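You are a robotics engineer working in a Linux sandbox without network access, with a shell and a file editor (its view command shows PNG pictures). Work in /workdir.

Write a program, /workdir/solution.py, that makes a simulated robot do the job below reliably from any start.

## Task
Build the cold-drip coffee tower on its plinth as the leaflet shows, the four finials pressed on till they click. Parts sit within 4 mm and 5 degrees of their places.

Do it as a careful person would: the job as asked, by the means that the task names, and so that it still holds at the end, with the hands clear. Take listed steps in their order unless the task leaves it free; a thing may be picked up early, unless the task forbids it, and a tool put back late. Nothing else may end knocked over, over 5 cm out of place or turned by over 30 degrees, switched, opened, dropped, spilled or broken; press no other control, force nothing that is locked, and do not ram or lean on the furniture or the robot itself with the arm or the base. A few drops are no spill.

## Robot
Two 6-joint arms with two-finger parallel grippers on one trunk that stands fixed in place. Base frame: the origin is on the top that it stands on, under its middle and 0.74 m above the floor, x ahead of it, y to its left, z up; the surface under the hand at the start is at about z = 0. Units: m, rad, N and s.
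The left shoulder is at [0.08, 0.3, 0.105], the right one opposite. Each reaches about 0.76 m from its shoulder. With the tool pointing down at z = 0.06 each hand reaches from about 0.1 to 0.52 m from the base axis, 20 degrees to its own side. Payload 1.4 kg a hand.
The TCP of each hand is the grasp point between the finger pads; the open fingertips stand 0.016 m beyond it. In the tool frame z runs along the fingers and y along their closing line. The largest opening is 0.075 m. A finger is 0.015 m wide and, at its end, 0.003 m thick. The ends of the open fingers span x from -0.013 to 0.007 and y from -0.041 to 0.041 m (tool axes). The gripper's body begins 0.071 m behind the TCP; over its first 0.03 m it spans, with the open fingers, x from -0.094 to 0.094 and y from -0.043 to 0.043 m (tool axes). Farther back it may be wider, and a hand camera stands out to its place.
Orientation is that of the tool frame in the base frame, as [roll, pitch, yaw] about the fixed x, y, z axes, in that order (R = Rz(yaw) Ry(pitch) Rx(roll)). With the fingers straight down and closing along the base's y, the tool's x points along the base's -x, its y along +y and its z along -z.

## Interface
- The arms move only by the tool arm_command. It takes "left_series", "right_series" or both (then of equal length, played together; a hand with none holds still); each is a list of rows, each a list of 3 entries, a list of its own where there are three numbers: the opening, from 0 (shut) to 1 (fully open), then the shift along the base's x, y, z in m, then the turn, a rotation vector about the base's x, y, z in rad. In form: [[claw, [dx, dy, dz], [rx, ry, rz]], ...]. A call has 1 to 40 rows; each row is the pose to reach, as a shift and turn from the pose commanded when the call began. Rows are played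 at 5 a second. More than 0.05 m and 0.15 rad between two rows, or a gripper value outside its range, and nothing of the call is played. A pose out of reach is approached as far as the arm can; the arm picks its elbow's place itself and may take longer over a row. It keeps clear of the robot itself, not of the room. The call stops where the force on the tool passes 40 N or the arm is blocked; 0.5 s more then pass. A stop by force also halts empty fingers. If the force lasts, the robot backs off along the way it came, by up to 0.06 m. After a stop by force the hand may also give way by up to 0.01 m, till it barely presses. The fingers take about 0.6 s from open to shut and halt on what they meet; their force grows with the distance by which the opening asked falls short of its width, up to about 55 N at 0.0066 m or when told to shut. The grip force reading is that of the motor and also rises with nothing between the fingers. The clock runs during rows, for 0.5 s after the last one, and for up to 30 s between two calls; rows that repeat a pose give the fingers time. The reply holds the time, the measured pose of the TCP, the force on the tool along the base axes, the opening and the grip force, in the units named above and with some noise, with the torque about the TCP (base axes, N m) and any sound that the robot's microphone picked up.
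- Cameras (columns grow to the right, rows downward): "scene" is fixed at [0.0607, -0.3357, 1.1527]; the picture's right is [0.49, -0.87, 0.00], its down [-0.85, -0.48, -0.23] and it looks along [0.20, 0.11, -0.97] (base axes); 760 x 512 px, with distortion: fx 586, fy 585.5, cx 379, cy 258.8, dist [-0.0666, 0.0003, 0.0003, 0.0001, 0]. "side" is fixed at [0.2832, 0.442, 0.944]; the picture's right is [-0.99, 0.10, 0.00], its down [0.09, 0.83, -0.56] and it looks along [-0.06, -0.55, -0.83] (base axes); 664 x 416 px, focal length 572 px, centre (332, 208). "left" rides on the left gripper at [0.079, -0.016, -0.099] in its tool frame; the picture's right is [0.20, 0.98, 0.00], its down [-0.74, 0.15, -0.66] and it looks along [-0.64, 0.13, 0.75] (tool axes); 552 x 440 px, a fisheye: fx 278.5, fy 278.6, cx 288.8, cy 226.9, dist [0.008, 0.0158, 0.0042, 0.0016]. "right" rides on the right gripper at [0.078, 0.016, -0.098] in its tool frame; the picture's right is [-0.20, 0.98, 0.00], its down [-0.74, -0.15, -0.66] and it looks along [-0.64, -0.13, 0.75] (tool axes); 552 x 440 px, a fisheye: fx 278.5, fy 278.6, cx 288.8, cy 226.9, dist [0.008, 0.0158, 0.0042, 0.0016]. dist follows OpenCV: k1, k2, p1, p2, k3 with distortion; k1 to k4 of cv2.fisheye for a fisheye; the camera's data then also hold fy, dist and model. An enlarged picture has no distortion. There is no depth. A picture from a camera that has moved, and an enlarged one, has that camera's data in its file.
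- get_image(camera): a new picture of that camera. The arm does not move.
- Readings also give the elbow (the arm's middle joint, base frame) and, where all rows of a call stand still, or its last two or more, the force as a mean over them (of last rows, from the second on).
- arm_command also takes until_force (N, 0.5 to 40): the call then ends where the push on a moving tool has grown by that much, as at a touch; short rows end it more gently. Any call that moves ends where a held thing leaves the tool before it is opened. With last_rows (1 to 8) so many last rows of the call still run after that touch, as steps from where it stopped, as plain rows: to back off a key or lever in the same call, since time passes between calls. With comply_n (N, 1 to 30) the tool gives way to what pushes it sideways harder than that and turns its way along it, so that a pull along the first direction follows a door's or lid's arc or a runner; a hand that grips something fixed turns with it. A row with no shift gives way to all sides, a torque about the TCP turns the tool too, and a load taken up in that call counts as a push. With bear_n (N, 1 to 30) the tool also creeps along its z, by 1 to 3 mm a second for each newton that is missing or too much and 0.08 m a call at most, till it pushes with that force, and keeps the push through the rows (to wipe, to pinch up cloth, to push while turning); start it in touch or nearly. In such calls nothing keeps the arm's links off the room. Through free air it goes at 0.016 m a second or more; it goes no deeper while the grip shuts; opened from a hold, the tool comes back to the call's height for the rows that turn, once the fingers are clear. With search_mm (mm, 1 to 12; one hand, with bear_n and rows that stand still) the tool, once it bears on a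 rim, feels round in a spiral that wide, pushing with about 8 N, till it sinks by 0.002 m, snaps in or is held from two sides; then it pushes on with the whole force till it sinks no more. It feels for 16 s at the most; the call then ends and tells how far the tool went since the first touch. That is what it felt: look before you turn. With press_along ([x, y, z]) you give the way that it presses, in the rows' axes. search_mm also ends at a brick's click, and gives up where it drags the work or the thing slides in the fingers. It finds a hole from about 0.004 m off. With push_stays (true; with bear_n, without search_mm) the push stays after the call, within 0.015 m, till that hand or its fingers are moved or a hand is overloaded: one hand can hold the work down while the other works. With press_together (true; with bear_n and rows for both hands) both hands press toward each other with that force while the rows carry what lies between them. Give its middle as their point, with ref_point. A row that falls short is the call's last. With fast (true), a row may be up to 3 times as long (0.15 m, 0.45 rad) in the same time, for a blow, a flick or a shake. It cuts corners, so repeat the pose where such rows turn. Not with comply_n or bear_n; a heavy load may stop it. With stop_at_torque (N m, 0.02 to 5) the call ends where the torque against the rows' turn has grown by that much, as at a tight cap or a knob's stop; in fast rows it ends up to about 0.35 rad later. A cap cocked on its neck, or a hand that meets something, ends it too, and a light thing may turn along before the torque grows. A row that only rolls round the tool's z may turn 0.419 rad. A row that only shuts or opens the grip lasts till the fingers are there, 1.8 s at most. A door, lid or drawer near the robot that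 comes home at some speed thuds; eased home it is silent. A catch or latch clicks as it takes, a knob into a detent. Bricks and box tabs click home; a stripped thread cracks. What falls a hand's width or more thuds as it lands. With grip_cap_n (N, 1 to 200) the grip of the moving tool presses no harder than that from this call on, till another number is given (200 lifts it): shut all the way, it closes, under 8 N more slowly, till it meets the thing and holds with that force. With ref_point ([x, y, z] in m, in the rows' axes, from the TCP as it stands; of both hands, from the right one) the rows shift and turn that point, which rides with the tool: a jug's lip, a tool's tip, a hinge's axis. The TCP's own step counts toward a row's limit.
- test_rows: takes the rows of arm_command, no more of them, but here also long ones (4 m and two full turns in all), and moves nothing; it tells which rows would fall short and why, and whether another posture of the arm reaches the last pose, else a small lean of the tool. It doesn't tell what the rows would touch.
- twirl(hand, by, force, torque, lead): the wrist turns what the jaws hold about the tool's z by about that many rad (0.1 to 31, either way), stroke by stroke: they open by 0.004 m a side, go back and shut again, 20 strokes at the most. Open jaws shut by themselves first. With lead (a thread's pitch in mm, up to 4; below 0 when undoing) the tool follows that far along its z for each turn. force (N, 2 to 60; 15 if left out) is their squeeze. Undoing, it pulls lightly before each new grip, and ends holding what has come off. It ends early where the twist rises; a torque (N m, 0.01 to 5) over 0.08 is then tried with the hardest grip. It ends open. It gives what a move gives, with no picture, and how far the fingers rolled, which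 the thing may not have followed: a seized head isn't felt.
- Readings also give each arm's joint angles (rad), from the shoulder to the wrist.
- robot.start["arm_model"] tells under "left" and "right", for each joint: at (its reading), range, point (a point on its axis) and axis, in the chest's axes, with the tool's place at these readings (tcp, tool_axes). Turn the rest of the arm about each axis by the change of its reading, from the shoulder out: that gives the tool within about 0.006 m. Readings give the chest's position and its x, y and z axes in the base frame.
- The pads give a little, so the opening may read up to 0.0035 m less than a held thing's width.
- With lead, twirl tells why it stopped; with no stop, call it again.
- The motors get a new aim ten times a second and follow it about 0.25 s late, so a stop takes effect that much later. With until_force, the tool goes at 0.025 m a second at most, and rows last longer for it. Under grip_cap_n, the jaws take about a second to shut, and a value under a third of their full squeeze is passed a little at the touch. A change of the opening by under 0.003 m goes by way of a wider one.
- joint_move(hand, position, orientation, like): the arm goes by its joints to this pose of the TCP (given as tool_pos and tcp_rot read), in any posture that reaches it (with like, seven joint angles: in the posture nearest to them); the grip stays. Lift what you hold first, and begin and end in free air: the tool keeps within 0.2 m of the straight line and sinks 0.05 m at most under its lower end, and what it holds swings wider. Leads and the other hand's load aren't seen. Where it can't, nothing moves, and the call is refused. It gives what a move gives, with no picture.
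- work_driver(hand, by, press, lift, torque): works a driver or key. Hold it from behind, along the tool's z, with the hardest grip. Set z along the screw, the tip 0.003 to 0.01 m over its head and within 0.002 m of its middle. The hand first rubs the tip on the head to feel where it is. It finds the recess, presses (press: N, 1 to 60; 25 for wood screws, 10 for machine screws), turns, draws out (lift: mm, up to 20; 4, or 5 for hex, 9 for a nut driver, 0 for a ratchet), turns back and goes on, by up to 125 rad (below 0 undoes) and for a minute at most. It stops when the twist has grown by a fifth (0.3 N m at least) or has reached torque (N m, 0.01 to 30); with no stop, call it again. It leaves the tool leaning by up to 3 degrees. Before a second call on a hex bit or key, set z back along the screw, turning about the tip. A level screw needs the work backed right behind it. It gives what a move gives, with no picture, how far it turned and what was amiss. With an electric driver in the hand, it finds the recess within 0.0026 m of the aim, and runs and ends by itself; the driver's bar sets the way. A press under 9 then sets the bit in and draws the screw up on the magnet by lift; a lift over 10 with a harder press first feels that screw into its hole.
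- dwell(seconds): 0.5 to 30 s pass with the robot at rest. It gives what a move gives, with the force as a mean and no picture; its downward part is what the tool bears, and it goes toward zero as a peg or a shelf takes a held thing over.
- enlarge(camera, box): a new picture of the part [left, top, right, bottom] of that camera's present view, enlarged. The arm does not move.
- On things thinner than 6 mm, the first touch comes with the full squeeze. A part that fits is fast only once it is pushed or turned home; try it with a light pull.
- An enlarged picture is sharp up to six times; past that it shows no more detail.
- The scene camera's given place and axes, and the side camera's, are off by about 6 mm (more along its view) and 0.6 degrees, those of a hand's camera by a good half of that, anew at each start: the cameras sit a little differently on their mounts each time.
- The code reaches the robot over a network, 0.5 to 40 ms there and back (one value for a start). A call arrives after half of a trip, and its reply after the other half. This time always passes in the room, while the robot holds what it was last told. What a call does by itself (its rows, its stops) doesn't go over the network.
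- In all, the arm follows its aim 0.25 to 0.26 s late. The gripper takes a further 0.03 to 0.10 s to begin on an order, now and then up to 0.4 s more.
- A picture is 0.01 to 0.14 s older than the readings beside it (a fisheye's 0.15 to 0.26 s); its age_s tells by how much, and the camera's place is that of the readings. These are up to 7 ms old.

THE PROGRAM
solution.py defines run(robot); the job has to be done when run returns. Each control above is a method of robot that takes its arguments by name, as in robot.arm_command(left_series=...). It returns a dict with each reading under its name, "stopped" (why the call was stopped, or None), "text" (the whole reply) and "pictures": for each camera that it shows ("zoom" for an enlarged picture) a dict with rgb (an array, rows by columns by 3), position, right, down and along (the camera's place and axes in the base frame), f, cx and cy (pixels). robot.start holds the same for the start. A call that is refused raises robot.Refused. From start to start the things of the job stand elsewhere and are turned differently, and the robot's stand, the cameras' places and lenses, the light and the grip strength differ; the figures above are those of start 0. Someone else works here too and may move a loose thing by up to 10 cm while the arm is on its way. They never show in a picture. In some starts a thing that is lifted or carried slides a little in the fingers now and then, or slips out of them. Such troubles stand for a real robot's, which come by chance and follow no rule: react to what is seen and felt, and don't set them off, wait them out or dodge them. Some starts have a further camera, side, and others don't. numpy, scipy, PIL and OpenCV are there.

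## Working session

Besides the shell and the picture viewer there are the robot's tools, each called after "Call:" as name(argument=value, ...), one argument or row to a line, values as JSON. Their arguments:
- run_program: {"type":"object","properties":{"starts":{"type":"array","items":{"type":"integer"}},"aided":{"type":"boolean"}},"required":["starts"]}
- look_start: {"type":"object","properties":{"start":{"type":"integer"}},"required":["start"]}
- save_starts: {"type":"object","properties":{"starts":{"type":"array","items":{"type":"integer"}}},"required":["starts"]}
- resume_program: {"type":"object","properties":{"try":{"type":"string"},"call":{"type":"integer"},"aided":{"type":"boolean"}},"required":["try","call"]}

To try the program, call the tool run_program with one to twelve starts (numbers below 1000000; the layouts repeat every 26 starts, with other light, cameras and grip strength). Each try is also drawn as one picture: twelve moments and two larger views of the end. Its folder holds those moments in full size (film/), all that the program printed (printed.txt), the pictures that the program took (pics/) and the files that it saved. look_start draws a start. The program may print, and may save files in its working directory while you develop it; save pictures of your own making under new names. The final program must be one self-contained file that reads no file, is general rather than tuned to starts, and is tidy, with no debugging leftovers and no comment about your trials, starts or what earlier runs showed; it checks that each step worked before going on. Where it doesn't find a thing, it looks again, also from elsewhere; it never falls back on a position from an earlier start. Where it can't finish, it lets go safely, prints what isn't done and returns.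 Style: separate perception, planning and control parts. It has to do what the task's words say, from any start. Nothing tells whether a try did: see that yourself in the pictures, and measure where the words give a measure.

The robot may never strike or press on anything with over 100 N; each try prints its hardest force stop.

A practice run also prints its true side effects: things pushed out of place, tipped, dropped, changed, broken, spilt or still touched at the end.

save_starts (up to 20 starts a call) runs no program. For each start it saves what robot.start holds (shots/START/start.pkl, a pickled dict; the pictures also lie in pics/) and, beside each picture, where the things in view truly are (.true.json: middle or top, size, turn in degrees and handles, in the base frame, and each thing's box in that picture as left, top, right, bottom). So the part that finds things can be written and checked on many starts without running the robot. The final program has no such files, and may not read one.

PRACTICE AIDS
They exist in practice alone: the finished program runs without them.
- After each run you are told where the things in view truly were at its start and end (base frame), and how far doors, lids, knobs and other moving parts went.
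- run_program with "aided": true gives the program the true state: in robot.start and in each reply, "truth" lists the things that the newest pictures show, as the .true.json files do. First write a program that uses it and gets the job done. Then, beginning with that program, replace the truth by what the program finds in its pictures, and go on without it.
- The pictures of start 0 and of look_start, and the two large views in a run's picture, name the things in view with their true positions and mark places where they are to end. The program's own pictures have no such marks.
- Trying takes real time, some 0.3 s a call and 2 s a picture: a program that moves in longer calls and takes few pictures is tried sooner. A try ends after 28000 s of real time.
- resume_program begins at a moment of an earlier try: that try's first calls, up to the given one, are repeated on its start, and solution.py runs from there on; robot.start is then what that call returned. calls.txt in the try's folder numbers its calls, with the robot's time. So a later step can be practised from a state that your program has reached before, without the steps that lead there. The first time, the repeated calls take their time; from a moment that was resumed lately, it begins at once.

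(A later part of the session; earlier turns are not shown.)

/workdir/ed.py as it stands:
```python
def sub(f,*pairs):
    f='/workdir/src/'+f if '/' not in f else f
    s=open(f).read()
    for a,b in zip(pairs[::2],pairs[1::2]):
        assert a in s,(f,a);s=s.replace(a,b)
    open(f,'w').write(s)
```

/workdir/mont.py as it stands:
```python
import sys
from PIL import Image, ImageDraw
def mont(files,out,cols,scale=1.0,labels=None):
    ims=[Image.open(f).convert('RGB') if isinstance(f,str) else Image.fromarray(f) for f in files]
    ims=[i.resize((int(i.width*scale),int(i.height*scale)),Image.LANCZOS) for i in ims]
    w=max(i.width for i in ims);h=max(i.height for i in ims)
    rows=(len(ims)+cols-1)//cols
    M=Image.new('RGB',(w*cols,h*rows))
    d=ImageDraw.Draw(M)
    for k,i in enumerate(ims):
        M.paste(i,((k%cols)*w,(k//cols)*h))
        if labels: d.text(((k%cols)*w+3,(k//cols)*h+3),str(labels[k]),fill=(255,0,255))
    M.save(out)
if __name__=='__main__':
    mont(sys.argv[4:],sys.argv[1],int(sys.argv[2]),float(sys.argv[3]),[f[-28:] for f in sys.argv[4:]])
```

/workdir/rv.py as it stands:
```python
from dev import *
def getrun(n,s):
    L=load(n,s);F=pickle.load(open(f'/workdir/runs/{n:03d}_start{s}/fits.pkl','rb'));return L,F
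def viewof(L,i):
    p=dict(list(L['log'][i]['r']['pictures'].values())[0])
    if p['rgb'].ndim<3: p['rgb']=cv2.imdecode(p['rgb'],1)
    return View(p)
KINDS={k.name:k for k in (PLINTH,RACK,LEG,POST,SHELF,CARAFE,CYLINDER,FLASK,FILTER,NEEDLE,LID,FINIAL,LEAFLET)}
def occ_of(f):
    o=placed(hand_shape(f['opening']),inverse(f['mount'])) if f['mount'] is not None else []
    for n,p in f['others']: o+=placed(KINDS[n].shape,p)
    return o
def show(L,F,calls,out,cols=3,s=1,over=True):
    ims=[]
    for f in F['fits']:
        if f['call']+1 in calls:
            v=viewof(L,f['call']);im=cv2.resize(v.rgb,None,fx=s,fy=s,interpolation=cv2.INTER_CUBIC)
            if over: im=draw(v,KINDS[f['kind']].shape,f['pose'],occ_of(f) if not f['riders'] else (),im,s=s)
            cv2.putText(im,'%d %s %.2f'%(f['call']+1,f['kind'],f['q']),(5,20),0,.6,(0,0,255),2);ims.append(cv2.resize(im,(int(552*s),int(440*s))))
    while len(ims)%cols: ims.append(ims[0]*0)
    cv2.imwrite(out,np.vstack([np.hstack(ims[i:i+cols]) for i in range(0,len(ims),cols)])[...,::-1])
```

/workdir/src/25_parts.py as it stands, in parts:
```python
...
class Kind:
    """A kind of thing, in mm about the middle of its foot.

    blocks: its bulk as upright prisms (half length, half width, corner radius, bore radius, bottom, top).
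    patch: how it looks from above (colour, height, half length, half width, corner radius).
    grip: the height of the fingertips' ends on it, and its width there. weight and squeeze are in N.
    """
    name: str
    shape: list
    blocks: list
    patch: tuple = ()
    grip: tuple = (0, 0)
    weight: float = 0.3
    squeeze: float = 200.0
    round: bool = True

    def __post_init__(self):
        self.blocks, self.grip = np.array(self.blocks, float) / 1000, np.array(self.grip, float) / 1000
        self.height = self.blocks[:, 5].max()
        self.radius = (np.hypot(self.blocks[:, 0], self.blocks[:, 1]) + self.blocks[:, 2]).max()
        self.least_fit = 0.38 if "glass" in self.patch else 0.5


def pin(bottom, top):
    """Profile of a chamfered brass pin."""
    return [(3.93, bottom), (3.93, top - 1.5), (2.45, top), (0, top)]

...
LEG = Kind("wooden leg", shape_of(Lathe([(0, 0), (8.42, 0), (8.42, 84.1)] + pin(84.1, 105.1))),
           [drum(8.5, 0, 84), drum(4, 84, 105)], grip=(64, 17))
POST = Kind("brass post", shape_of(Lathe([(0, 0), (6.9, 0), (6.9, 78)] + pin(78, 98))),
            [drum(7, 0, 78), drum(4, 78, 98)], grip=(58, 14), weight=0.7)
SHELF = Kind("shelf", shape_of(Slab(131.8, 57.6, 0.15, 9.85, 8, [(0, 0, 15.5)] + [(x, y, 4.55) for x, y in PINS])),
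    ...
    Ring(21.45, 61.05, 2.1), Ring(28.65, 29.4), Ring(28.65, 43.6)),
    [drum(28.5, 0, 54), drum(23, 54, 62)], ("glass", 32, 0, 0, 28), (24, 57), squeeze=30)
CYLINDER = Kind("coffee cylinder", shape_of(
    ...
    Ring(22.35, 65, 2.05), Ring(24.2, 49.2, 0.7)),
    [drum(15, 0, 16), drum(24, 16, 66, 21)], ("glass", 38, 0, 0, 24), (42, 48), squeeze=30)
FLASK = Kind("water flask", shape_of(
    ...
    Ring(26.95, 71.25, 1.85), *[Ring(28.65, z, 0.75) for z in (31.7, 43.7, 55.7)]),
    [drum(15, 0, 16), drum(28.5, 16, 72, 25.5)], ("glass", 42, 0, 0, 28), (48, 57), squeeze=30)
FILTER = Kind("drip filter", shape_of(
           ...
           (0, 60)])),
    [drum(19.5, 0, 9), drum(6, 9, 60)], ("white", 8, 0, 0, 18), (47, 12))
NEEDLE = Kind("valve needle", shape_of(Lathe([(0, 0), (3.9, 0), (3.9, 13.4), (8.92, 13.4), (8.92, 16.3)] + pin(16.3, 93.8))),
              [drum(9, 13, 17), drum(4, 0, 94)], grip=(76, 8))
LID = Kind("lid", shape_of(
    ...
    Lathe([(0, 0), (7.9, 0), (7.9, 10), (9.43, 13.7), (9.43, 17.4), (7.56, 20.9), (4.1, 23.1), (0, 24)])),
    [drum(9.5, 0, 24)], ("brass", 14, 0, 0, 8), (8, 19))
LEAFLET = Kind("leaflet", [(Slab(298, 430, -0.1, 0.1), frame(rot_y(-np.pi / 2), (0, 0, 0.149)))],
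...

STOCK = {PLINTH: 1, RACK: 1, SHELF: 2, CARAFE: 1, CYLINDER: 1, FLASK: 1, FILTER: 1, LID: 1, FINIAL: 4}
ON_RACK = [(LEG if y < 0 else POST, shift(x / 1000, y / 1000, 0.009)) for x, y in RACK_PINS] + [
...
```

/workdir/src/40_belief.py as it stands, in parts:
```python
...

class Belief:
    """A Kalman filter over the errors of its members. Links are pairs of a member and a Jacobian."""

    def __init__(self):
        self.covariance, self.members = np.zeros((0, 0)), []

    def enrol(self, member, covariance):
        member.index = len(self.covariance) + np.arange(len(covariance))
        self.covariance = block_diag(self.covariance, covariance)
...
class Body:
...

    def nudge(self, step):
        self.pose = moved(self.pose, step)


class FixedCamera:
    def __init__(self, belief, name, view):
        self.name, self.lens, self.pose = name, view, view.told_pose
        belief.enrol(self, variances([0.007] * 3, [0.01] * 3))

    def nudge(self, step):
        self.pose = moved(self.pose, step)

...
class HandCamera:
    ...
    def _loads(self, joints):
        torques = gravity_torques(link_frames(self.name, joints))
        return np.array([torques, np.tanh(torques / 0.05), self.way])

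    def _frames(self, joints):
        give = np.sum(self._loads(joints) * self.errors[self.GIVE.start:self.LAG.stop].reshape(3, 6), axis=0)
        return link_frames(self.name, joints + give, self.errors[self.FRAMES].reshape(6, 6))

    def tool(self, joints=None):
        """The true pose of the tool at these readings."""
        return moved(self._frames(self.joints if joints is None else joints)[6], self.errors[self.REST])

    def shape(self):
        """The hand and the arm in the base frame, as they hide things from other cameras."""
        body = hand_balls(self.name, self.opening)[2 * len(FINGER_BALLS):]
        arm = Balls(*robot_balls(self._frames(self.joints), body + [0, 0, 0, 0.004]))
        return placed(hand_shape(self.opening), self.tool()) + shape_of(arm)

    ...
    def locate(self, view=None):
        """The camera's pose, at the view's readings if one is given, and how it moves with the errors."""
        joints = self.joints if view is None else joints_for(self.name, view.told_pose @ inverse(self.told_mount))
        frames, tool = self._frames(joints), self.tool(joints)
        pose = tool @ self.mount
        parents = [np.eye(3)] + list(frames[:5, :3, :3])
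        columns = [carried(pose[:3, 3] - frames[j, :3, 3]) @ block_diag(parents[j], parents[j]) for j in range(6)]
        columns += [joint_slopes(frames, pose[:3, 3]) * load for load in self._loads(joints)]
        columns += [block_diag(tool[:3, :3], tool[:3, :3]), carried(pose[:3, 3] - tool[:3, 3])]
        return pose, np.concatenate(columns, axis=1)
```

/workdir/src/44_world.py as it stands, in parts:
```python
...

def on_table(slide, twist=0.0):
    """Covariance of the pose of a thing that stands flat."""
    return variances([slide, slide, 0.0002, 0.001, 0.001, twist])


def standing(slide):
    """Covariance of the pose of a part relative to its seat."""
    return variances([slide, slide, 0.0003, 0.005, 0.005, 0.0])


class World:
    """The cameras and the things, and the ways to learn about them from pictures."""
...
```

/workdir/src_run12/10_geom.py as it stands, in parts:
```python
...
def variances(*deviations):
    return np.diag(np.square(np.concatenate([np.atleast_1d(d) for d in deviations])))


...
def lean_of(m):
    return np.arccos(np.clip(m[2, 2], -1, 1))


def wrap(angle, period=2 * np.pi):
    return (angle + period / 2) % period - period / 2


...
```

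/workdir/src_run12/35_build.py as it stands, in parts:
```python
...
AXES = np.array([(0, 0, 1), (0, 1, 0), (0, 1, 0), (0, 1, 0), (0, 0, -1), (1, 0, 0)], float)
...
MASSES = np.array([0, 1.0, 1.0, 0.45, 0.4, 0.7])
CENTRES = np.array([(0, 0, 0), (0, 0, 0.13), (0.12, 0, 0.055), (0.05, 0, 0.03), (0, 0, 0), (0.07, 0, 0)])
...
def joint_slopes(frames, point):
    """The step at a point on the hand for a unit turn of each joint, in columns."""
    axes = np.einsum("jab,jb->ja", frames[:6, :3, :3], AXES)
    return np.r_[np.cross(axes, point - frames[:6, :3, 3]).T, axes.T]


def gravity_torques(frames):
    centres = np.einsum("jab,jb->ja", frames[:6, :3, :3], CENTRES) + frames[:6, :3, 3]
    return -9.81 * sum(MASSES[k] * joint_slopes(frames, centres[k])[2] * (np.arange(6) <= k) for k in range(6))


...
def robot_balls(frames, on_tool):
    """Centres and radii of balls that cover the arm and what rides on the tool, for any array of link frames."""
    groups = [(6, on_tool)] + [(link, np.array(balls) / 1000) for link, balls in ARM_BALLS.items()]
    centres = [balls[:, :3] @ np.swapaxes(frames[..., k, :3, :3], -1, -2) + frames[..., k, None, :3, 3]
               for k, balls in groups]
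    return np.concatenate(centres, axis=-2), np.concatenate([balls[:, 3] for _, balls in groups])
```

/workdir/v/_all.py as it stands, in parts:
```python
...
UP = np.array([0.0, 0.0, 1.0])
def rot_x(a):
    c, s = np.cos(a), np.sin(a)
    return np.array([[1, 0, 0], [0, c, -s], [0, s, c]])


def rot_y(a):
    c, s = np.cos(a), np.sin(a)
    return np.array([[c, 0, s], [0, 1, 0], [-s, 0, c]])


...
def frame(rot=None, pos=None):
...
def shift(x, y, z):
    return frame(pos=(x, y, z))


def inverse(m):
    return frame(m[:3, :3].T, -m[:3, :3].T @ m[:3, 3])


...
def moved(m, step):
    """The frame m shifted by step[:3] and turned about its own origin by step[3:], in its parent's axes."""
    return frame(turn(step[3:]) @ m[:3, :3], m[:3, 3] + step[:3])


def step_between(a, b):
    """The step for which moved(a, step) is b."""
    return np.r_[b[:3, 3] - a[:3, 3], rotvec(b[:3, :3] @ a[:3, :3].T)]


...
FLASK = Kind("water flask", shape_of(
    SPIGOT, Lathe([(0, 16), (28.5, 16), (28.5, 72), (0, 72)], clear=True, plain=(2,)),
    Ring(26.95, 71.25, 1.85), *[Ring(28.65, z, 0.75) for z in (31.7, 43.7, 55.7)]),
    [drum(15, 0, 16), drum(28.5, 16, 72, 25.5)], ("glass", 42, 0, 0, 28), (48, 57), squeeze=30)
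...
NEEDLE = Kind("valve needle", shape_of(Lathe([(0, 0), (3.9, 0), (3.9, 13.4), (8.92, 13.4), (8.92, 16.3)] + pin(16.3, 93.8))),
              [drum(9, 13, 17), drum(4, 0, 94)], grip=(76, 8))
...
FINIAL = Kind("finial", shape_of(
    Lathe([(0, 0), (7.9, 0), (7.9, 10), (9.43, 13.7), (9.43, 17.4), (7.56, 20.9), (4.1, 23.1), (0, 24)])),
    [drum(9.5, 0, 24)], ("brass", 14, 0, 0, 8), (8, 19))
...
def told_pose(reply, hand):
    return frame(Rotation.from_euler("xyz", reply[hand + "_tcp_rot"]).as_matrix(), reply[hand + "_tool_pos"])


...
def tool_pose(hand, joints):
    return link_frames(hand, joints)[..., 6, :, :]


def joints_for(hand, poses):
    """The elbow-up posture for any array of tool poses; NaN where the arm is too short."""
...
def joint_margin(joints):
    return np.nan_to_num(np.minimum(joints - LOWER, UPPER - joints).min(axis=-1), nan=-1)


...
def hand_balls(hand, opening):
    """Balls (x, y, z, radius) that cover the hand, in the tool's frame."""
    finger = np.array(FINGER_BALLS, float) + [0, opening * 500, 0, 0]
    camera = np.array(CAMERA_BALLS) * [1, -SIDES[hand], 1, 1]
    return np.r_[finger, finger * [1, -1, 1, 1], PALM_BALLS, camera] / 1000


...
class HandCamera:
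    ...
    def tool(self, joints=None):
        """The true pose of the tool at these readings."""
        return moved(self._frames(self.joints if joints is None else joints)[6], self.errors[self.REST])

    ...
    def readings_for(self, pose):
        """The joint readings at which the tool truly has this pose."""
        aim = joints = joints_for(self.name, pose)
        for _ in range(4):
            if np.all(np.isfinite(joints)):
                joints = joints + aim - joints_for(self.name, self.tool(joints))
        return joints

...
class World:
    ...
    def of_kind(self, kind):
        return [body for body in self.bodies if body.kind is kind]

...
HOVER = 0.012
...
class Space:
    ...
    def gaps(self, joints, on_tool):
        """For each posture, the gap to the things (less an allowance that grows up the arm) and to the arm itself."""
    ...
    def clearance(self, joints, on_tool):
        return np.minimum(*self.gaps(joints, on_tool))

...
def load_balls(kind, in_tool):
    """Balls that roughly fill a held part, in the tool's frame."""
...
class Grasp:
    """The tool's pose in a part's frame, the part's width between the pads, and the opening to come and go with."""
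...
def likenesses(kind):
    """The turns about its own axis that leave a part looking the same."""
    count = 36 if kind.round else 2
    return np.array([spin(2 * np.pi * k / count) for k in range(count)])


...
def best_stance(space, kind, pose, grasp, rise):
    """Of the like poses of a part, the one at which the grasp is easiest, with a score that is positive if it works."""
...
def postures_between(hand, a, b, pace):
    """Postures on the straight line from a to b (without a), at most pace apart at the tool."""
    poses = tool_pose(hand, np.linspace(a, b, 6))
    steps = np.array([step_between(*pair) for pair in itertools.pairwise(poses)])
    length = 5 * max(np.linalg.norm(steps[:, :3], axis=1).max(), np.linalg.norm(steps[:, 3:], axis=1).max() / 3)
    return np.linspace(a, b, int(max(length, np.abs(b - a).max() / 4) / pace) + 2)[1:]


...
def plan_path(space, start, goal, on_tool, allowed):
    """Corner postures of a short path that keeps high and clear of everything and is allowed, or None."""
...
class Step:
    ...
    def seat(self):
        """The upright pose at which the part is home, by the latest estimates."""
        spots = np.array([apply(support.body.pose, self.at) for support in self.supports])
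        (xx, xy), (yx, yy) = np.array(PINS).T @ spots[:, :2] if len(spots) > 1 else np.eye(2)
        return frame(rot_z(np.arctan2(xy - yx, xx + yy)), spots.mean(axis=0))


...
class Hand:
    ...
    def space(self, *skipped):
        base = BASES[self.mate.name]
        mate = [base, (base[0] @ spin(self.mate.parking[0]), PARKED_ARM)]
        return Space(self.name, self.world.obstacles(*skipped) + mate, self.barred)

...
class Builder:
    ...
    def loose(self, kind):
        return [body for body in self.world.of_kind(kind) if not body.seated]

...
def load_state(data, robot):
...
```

```bash
cd /workdir && cat > k2.py <<'E'
from rv import *
L,F=getrun(16,68)
last=None
for i in range(860,912):
    r=L['log'][i]['r']
    T=sorted((t['name'][:9],t['centre'],t.get('tilt')) for t in r.get('truth',[]) if t['name'] in('wide water flask','tower shelf','carafe'))
    if T!=last and T: print(i+1,L['log'][i]['name'],[k[:5] for k in L['log'][i]['args']],T)
    last=T
for i in range(876,884):
    r=L['log'][i]['r']
    if 'right_force' in r and L['log'][i]['name']=='arm_command': print(i+1,r['right_force'],r['right_tool_pos'],np.round(r['right_joint angles'],2),r['stopped'],r.get('heard'))
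E
python3 k2.py | cut -c1-230; tail -5 runs/016_start68/printed.txt | cut -c1-300
```

```text
861 arm_command ['right'] [('carafe', [0.262, -0.11, 0.051], 0), ('tower she', [0.263, -0.11, 0.109], 0), ('tower she', [0.263, -0.11, 0.197], 0), ('wide wate', [0.262, -0.111, 0.238], 1)]
862 arm_command ['right'] [('carafe', [0.262, -0.11, 0.051], 0), ('tower she', [0.263, -0.11, 0.109], 0), ('tower she', [0.263, -0.11, 0.197], 0), ('wide wate', [0.263, -0.11, 0.241], 1)]
863 arm_command ['right'] [('carafe', [0.262, -0.11, 0.051], 0), ('tower she', [0.263, -0.11, 0.109], 0), ('tower she', [0.263, -0.11, 0.197], 0), ('wide wate', [0.262, -0.111, 0.241], 1)]
865 arm_command ['right'] [('carafe', [0.262, -0.11, 0.051], 0), ('tower she', [0.263, -0.11, 0.109], 0), ('tower she', [0.263, -0.11, 0.197], 0), ('wide wate', [0.263, -0.11, 0.242], 1)]
866 arm_command ['right'] [('carafe', [0.262, -0.11, 0.051], 0), ('tower she', [0.262, -0.11, 0.197], 0), ('tower she', [0.263, -0.11, 0.109], 0), ('wide wate', [0.263, -0.11, 0.225], 4)]
867 arm_command ['right'] [('carafe', [0.262, -0.11, 0.051], 0), ('tower she', [0.263, -0.11, 0.109], 0), ('tower she', [0.263, -0.11, 0.197], 0), ('wide wate', [0.263, -0.11, 0.222], 0)]
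873 arm_command ['right'] [('carafe', [0.262, -0.11, 0.051], 0), ('tower she', [0.263, -0.11, 0.109], 0), ('tower she', [0.263, -0.11, 0.197], 0), ('wide wate', [0.264, -0.11, 0.222], 0)]
899 arm_command ['left_'] [('carafe', [0.262, -0.11, 0.051], 0), ('tower she', [0.249, -0.111, 0.199], 5), ('tower she', [0.258, -0.11, 0.11], 3), ('wide wate', [0.244, -0.112, 0.226], 11)]
902 arm_command ['left_'] [('carafe', [0.262, -0.11, 0.051], 0), ('tower she', [0.246, -0.111, 0.198], 5), ('tower she', [0.255, -0.11, 0.111], 5), ('wide wate', [0.24, -0.112, 0.226], 11)]
903 arm_command ['left_'] [('carafe', [0.262, -0.11, 0.051], 0), ('tower she', [0.248, -0.114, 0.198], 3), ('tower she', [0.255, -0.113, 0.111], 3), ('wide wate', [0.246, -0.115, 0.223], 3)]
905 enlarge ['camer', 'box'] [('carafe', [0.262, -0.11, 0.051], 0), ('tower she', [0.248, -0.114, 0.198], 3), ('tower she', [0.255, -0.113, 0.111], 3), ('wide wate', [0.246, -0.114, 0.223], 3)]
906 arm_command ['left_'] [('carafe', [0.262, -0.11, 0.051], 0), ('tower she', [0.251, -0.109, 0.198], 3), ('tower she', [0.258, -0.11, 0.11], 3), ('wide wate', [0.249, -0.109, 0.223], 3)]
907 arm_command ['left_'] [('carafe', [0.262, -0.11, 0.051], 0), ('tower she', [0.251, -0.108, 0.198], 3), ('tower she', [0.258, -0.109, 0.11], 3), ('wide wate', [0.249, -0.108, 0.223], 3)]
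908 arm_command ['left_'] [('carafe', [0.262, -0.11, 0.051], 0), ('tower she', [0.256, -0.109, 0.197], 1), ('tower she', [0.26, -0.11, 0.109], 1), ('wide wate', [0.255, -0.109, 0.222], 1)]
910 arm_command ['left_'] [('carafe', [0.262, -0.11, 0.051], 0), ('tower she', [0.257, -0.108, 0.197], 0), ('tower she', [0.261, -0.11, 0.109], 1), ('wide wate', [0.257, -0.108, 0.222], 0)]
911 arm_command ['left_'] [('carafe', [0.262, -0.11, 0.051], 0), ('tower she', [0.259, -0.109, 0.197], 0), ('tower she', [0.262, -0.11, 0.109], 0), ('wide wate', [0.259, -0.109, 0.222], 0)]
881 [1.2, 2.3, 2.6] [0.182, -0.3714, 0.3019] [-0.5  -0.7   0.    1.6   1.47  1.6   0.02] None None
19 ['911 MISHAP row 1 steps farther than a row can; nothing moved', '914 MISHAP row 1 steps farther than a row can; nothing moved', '919 MISHAP row 1 steps farther than a row can; nothing moved', '922 MISHAP row 1 steps farther than a row can; nothing moved', '927 MISHAP row 1 steps farther than a r
```

```bash
cd /workdir && cat > k2.py <<'E'
from rv import *
L,F=getrun(16,68)
r=L['log'][894]['r'];a=L['log'][898]['args']['left_series']
end=told_pose(L['log'][898]['r'],'left')
f=[f for f in F['fits'] if f['call']+1==900][0]
foot=inverse(end)@f['C']@f['pose']
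base=told_pose(r,'left')
last=moved(base,np.r_[a[-1][1],a[-1][2]]);print((step_between(end,last)*1000).round(1))
for o,d,v in a[-12:]:
    P=moved(base,np.r_[d,v]);print((P@foot)[:3,3].round(3),joints_for('left',P).round(2))
E
python3 k2.py | cut -c1-230; grep -n "^89[5-9] " runs/016_start68/calls.txt
```

```text
[ -5.9  -2.8 -11.8  18.6  27.2  -5.6]
[0.408 0.035 0.173] [-0.66  0.03  1.43  0.72  0.03  0.01]
[0.397 0.015 0.184] [-0.71  0.06  1.35  0.76  0.01  0.  ]
[ 0.385 -0.004  0.194] [-0.77  0.09  1.28  0.81  0.   -0.01]
[ 0.371 -0.022  0.204] [-0.82  0.12  1.21  0.85 -0.01 -0.02]
[ 0.355 -0.039  0.214] [-0.88  0.15  1.13  0.89 -0.02 -0.03]
[ 0.339 -0.055  0.222] [-0.93  0.18  1.06  0.94 -0.03 -0.04]
[ 0.321 -0.069  0.231] [-0.98  0.2   0.99  0.98 -0.04 -0.05]
[ 0.302 -0.083  0.238] [-1.04  0.23  0.92  1.02 -0.06 -0.06]
[ 0.283 -0.095  0.245] [-1.09  0.26  0.85  1.07 -0.07 -0.07]
[ 0.269 -0.102  0.25 ] [-1.13  0.27  0.8   1.09 -0.08 -0.07]
[ 0.262 -0.105  0.252] [-1.15  0.28  0.78  1.11 -0.08 -0.07]
[ 0.262 -0.105  0.252] [-1.15  0.28  0.78  1.11 -0.08 -0.07]
895:895 1022.9 s arm_command
896:896 1022.9 s enlarge
897:897 1023.2 s test_rows
898:898 1023.4 s test_rows
899:899 1028.4 s arm_command
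```

```bash
cd /workdir && cat > k2.py <<'E'
from rv import *
L,F=getrun(16,68)
class R: pass
b=load_state(open(glob.glob('runs/016_start68/state_19_*')[0],'rb').read(),R())
h=b.hands['left'];w=b.world
n=w.of_kind(NEEDLE)[0];f=[f for f in F['fits'] if f['call']+1==896][0];n.pose=f['pose'];n.holder=h.camera
h.camera.joints=q0=joints_for('left',told_pose(L['log'][894]['r'],'left'))
st=b.steps[19];print(st.seat()[:3,3],w.of_kind(FLASK)[0].pose[:3,3])
g=Grasp(inverse(h.in_tool),.008,.026,1)
sc,pose=best_stance(h.space(),NEEDLE,st.seat(),g,st.rise+HOVER)
q1=h.camera.readings_for(shift(0,0,st.rise+HOVER)@pose@g.pose);print(sc,q1.round(2))
balls=np.r_[hand_balls('left',.007),load_balls(NEEDLE,h.in_tool)]
print(plan_path(h.space(),q0,q1,balls,lambda c:True))
P=postures_between('left',q0,q1,.012)[-8:]
for q,c in zip(P,h.space().clearance(P,balls)): print((tool_pose('left',q)@h.in_tool)[:3,3].round(3),(h.camera.tool(q)@h.in_tool)[:3,3].round(3),round(c,4))
E
python3 k2.py | cut -c1-230
```

```text
[ 0.2644 -0.1081  0.192 ] [ 0.2644 -0.1081  0.186 ]
0.9872066416378623 [-1.14  0.31  0.69  1.13 -0.08 -0.06]
[[-0.6026 -0.0064  1.4844  0.6673  0.0469  0.0293]
 [-1.1436  0.3078  0.6918  1.1339 -0.0772 -0.0596]]
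[ 0.317 -0.111  0.242] [ 0.318 -0.099  0.227] 0.0117
[ 0.31  -0.113  0.249] [ 0.311 -0.101  0.233] 0.0066
[ 0.302 -0.115  0.255] [ 0.303 -0.103  0.239] 0.0016
[ 0.294 -0.117  0.261] [ 0.296 -0.105  0.245] -0.0005
[ 0.286 -0.118  0.267] [ 0.288 -0.106  0.251] 0.0051
[ 0.279 -0.119  0.273] [ 0.28  -0.107  0.256] 0.0122
[ 0.271 -0.119  0.278] [ 0.272 -0.108  0.262] 0.0192
[ 0.263 -0.12   0.283] [ 0.264 -0.108  0.267] 0.0244
```

```bash
cd /workdir && cat > k1.py <<'E'
from dev import *
class R: pass
b=load_state(open(f'runs/016_start54/state_01_57.bin','rb').read(),R())
f=min(b.loose(FINIAL),key=lambda x:np.linalg.norm(x.pose[:2,3]-[.128,-.317]));f.pose[:2,3]=.128,-.317
h=b.hands['right'];sp=h.space(f)
for tilt in (-30,-20,-10,0,8,16,30):
  for roll in (0,10,15,25):
    g=Grasp(frame(rot_y(np.pi-np.radians(tilt))@rot_x(np.radians(roll)),.0155*UP)@shift(0,0,-.011),.019,.031,1)
    poses=f.pose@likenesses(FINIAL);lifts=np.array([shift(0,0,z) for z in np.linspace(0,.028,4)])
    J=joints_for('right',lifts[:,None]@poses@g.pose);m=joint_margin(J).min(0)
    o,w=(x.reshape(4,-1).min(0) for x in sp.gaps(np.nan_to_num(J).reshape(-1,6),hand_balls('right',.031)))
    sc=np.min([m/.2,(o+.002)/.014,(w+.012)/.042],axis=0);k=sc.argmax()
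    if sc[k]>.05: print(tilt,roll,'sc %.2f m %.2f outer %.1f own %.1f'%(sc[k],m[k],o[k]*1000,w[k]*1000),J[0,k].round(2))
E
python3 k1.py
```

```text
-20 10 sc 0.18 m 0.24 outer 0.5 own 5.9 [-0.44 -0.12  2.49  1.16  0.02  0.4 ]
-10 0 sc 0.09 m 0.27 outer -0.6 own -8.0 [-0.57 -0.41  2.59  1.13 -0.05  0.3 ]
-10 10 sc 0.24 m 0.26 outer 10.9 own -1.7 [-0.28 -0.32  2.56  1.14  0.09  0.42]
-10 15 sc 0.31 m 0.25 outer 6.5 own 1.2 [-0.19 -0.27  2.54  1.15  0.14  0.51]
-10 25 sc 0.26 m 0.20 outer 4.5 own -1.1 [-0.24 -0.11  2.48  1.2   0.18  0.81]
0 15 sc 0.13 m 0.26 outer 15.4 own -6.4 [ 0.01 -0.47  2.61  1.14  0.23  0.54]
0 25 sc 0.22 m 0.23 outer 12.8 own -2.9 [ 0.28 -0.34  2.59  1.16  0.35  0.67]
8 25 sc 0.06 m 0.22 outer 12.2 own -9.5 [ 0.48 -0.52  2.66  1.18  0.42  0.72]
```

```bash
cd /workdir && cp -r src src_v16 && cat ed.py && cat > k3.py <<'E'
from ed import sub
sub('src/35_build.py','''    centres = np.einsum("jab,jb->ja", frames[:6, :3, :3], CENTRES) + frames[:6, :3, 3]
    return -9.81 * sum(MASSES[k] * joint_slopes(frames, centres[k])[2] * (np.arange(6) <= k) for k in range(6))
''','''    """The torque of the links' weight on each joint, for any array of link frames."""
    rots, origins, borne = frames[..., :6, :3, :3], frames[..., :6, :3, 3], np.triu(np.ones((6, 6))) * MASSES
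    centres, axes = (np.einsum("...jab,jb->...ja", rots, vectors) for vectors in (CENTRES, AXES))
    moments = borne @ (centres + origins) - borne.sum(axis=1)[:, None] * origins
    return -9.81 * np.cross(axes, moments)[..., 2]
''')
sub('src/40_belief.py','''        return np.array([torques, np.tanh(torques / 0.05), self.way])

    def _frames(self, joints):
        give = np.sum(self._loads(joints) * self.errors[self.GIVE.start:self.LAG.stop].reshape(3, 6), axis=0)
''','''        return torques, np.tanh(torques / 0.05), self.way

    def frames(self, joints):
        """The true frames of the links and the tool, for any array of readings."""
        give = sum(load * self.errors[part] for load, part in zip(self._loads(joints), (self.GIVE, self.PLAY, self.LAG)))
''','self._frames(self.joints if','self.frames(self.joints if','robot_balls(self._frames(','robot_balls(self.frames(','self._frames(joints), self.tool','self.frames(joints), self.tool',
'''    def nudge(self, step):
        self.pose = moved(self.pose, step)


class FixedCamera''','''    def nudge(self, step):
        self.pose = moved(self.pose, step)

    def drift(self, slide):
        """Covariance of a shift by about this much, as a loose thing may have had where it rests."""
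        if lies(self.pose):
            return variances([slide, slide, slide / 3, 4 * slide, 4 * slide, 10 * slide])
        return on_table(slide, 8 * slide * (not self.kind.round))


class FixedCamera''',
'''class Belief:''','''def on_table(slide, twist=0.0):
    """Covariance of the pose of a thing that stands flat."""
    return variances([slide, slide, 0.0002, 0.001, 0.001, twist])


def standing(slide):
    """Covariance of the pose of a part relative to its seat."""
    return variances([slide, slide, 0.0003, 0.005, 0.005, 0.0])


class Belief:''')
sub('src/44_world.py','''def on_table(slide, twist=0.0):
    """Covariance of the pose of a thing that stands flat."""
    return variances([slide, slide, 0.0002, 0.001, 0.001, twist])


def standing(slide):
    """Covariance of the pose of a part relative to its seat."""
    return variances([slide, slide, 0.0003, 0.005, 0.005, 0.0])


''','')
sub('src/10_geom.py','''def wrap(angle, period=2 * np.pi):
    return (angle + period / 2) % period - period / 2
''','''def lies(m):
    return lean_of(m) > 0.8
''')
sub('src/25_parts.py','''    grip: the height of the fingertips' ends on it, and its width there. weight and squeeze are in N.
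''','''    grip: the height of the fingertips' ends on it, and its width there. weight and squeeze are in N.
    toppled: its lean in degrees and the height of its foot when it lies on its side, and its half width then.
''','''    grip: tuple = (0, 0)
''','''    grip: tuple = (0, 0)
    toppled: tuple = ()
''','''        self.least_fit = 0.38 if "glass" in self.patch else 0.5
''','''        self.least_fit = 0.38 if "glass" in self.patch else 0.5

    def lying(self):
        """Its pose when it lies along x with its middle over the origin."""
        return frame(rot_y(np.radians(self.toppled[0])), (-self.height / 2, 0, self.toppled[1] / 1000))
''',
'grip=(64, 17))','grip=(64, 17), toppled=(90, 8.45, 8))','grip=(58, 14), weight','grip=(58, 14), toppled=(90, 6.9, 7), weight',
'(24, 57), squeeze','(24, 57), (90, 28.6, 27), squeeze','(42, 48), squeeze','(42, 48), (90, 24.2, 23), squeeze','(48, 57), squeeze','(48, 57), (90, 28.7, 27), squeeze',
'(47, 12))','(47, 12), (105, 21.1, 11))','grip=(76, 8))','grip=(76, 8), toppled=(93.8, 10, 4.5))','(8, 19))','(8, 19), (87, 8.5, 9))',
'FINIAL: 4}','FINIAL: 4,\n         LEG: 4, POST: 4, NEEDLE: 1}')
E
python3 k3.py; grep -n "wrap(" src/*.py; grep -n "hover_height\|_frames(self" src/*.py | cut -c1-140
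```

```text
def sub(f,*pairs):
    f='/workdir/src/'+f if '/' not in f else f
    s=open(f).read()
    for a,b in zip(pairs[::2],pairs[1::2]):
        assert a in s,(f,a);s=s.replace(a,b)
    open(f,'w').write(s)
src/40_belief.py:119:        torques = gravity_torques(link_frames(self.name, joints))
src/40_belief.py:125:        return link_frames(self.name, joints + give, self.errors[self.FRAMES].reshape(6, 6))
src/50_plan.py:26:        frames = link_frames(self.hand, joints)
src/50_plan.py:89:def hover_height(kind):
src/50_plan.py:97:    lifts = np.array([shift(0, 0, z) for z in np.linspace(0, max(rise, hover_height(kind)), 4)])
src/60_arm.py:29:        return self.FRICTION + self.FRICTION_BY_LOAD * np.abs(gravity_torques(link_frames(self.hand, posture)))
src/60_arm.py:33:        frames = link_frames(self.hand, self.joints)
src/60_arm.py:57:        frames = link_frames(self.hand, postures[-1])
src/70_hand.py:119:        likeness, hover = inverse(body.pose) @ hold.pose, hover_height(kind)
src/70_hand.py:277:        self.rise(hover_height(body.kind))
```

```bash
cd /workdir && cat > k4.py <<'E'
import glob,re,numpy as np
P=[];N=[]
for f in glob.glob('runs/01[46]_start*/notes.txt'):
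    ls=open(f).read().split('\n')
    for i,l in enumerate(ls):
        if 'settle' in l:
            v=np.array(re.findall(r'-?[\d.]+(?:e[-+]\d+)?',l.split('[')[1]),float);P.append((np.linalg.norm(v[:3]),np.linalg.norm(v[3:]),f[5:16],l.split()[0]))
        if 'second view False' in l: N.append((f[5:16],l.split()[0],[' '.join(x.split()[2:6]) for x in ls[i-4:i] if 'see' in x][-3:]))
print(len(P),sorted(P)[-14:-5]);print(sorted(P,key=lambda p:p[1])[-12:-5])
print(len(N));[print(str(n)[:150]) for n in N[:14]]
E
python3 k4.py | sed 's/np.float64//g' | cut -c1-600
```

```text
2473 [((8.440379138403676), (10.721007415350481), '014_start33', '1211'), ((8.887631855561976), (17.936554853148362), '014_start33', '1875'), ((9.021086409075128), (10.566929544574432), '014_start33', '1359'), ((9.47100839404126), (44.447947084201765), '016_start60', '489'), ((9.571833680126291), (12.313001258832063), '014_start33', '1374'), ((9.601041610158765), (17.10555465338672), '014_start33', '1488'), ((10.040916292848975), (36.61051761447795), '016_start60', '159'), ((10.993634521849451), (62.61309767133392), '016_start60', '145'), ((42.28297529739363), (136.61848337615228), '016_start6
[((0.447213595499958), (76.40196332555858), '014_start28', '334'), ((1.1489125293076057), (76.89869959888789), '016_start58', '194'), ((0.6480740698407861), (77.67329013245157), '016_start60', '153'), ((0.7280109889280517), (83.25593071967907), '014_start28', '335'), ((1.2041594578792296), (89.44009168152725), '016_start58', '195'), ((0.754983443527075), (96.48942947287024), '016_start58', '196'), ((45.62849986576372), (134.9489903630257), '016_start68', '906')]
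20
('014_start36', '288', ['le plinth 0.76 681', 'ri plinth 0.78 610', 'ri wooden leg* 0.46'])
('016_start58', '339', ['le plinth 0.69 690', 'ri plinth 0.12 315', 'ri wooden leg* 0.07'])
('016_start58', '347', ['le plinth 0.68 674', 'ri plinth 0.13 295', 'ri wooden leg* 0.05'])
('016_start58', '380', ['le plinth 0.68 564', 'ri plinth 0.18 232', 'ri wooden leg* 0.20'])
('016_start58', '391', ['le plinth 0.68 552', 'ri plinth 0.18 219', 'ri wooden leg* 0.17'])
('016_start53', '857', ['ri shelf 0.83 247', 'le shelf 0.49 219', 'le water flask* 0.67'])
('016_start65', '300', ['le wooden leg* 0.82', 'le plinth 0.68 553'])
('016_start65', '909', ['le valve needle* 0.63', 'le shelf 0.67 239', 'le water flask 0.71'])
('016_start68', '233', ['le plinth 0.73 634', 'le wooden leg* 0.76', 'le plinth 0.74 591'])
('016_start68', '244', ['le wooden leg* 0.82', 'le plinth 0.69 565'])
('016_start68', '275', ['le plinth 0.64 607', 'le wooden leg* 0.75', 'le plinth 0.65 567'])
('016_start68', '281', ['le wooden leg* 0.76', 'le plinth 0.64 569'])
('016_start68', '288', ['le wooden leg* 0.68', 'le plinth 0.64 572'])
('016_start68', '295', ['le wooden leg* 0.70', 'le plinth 0.66 551'])
```

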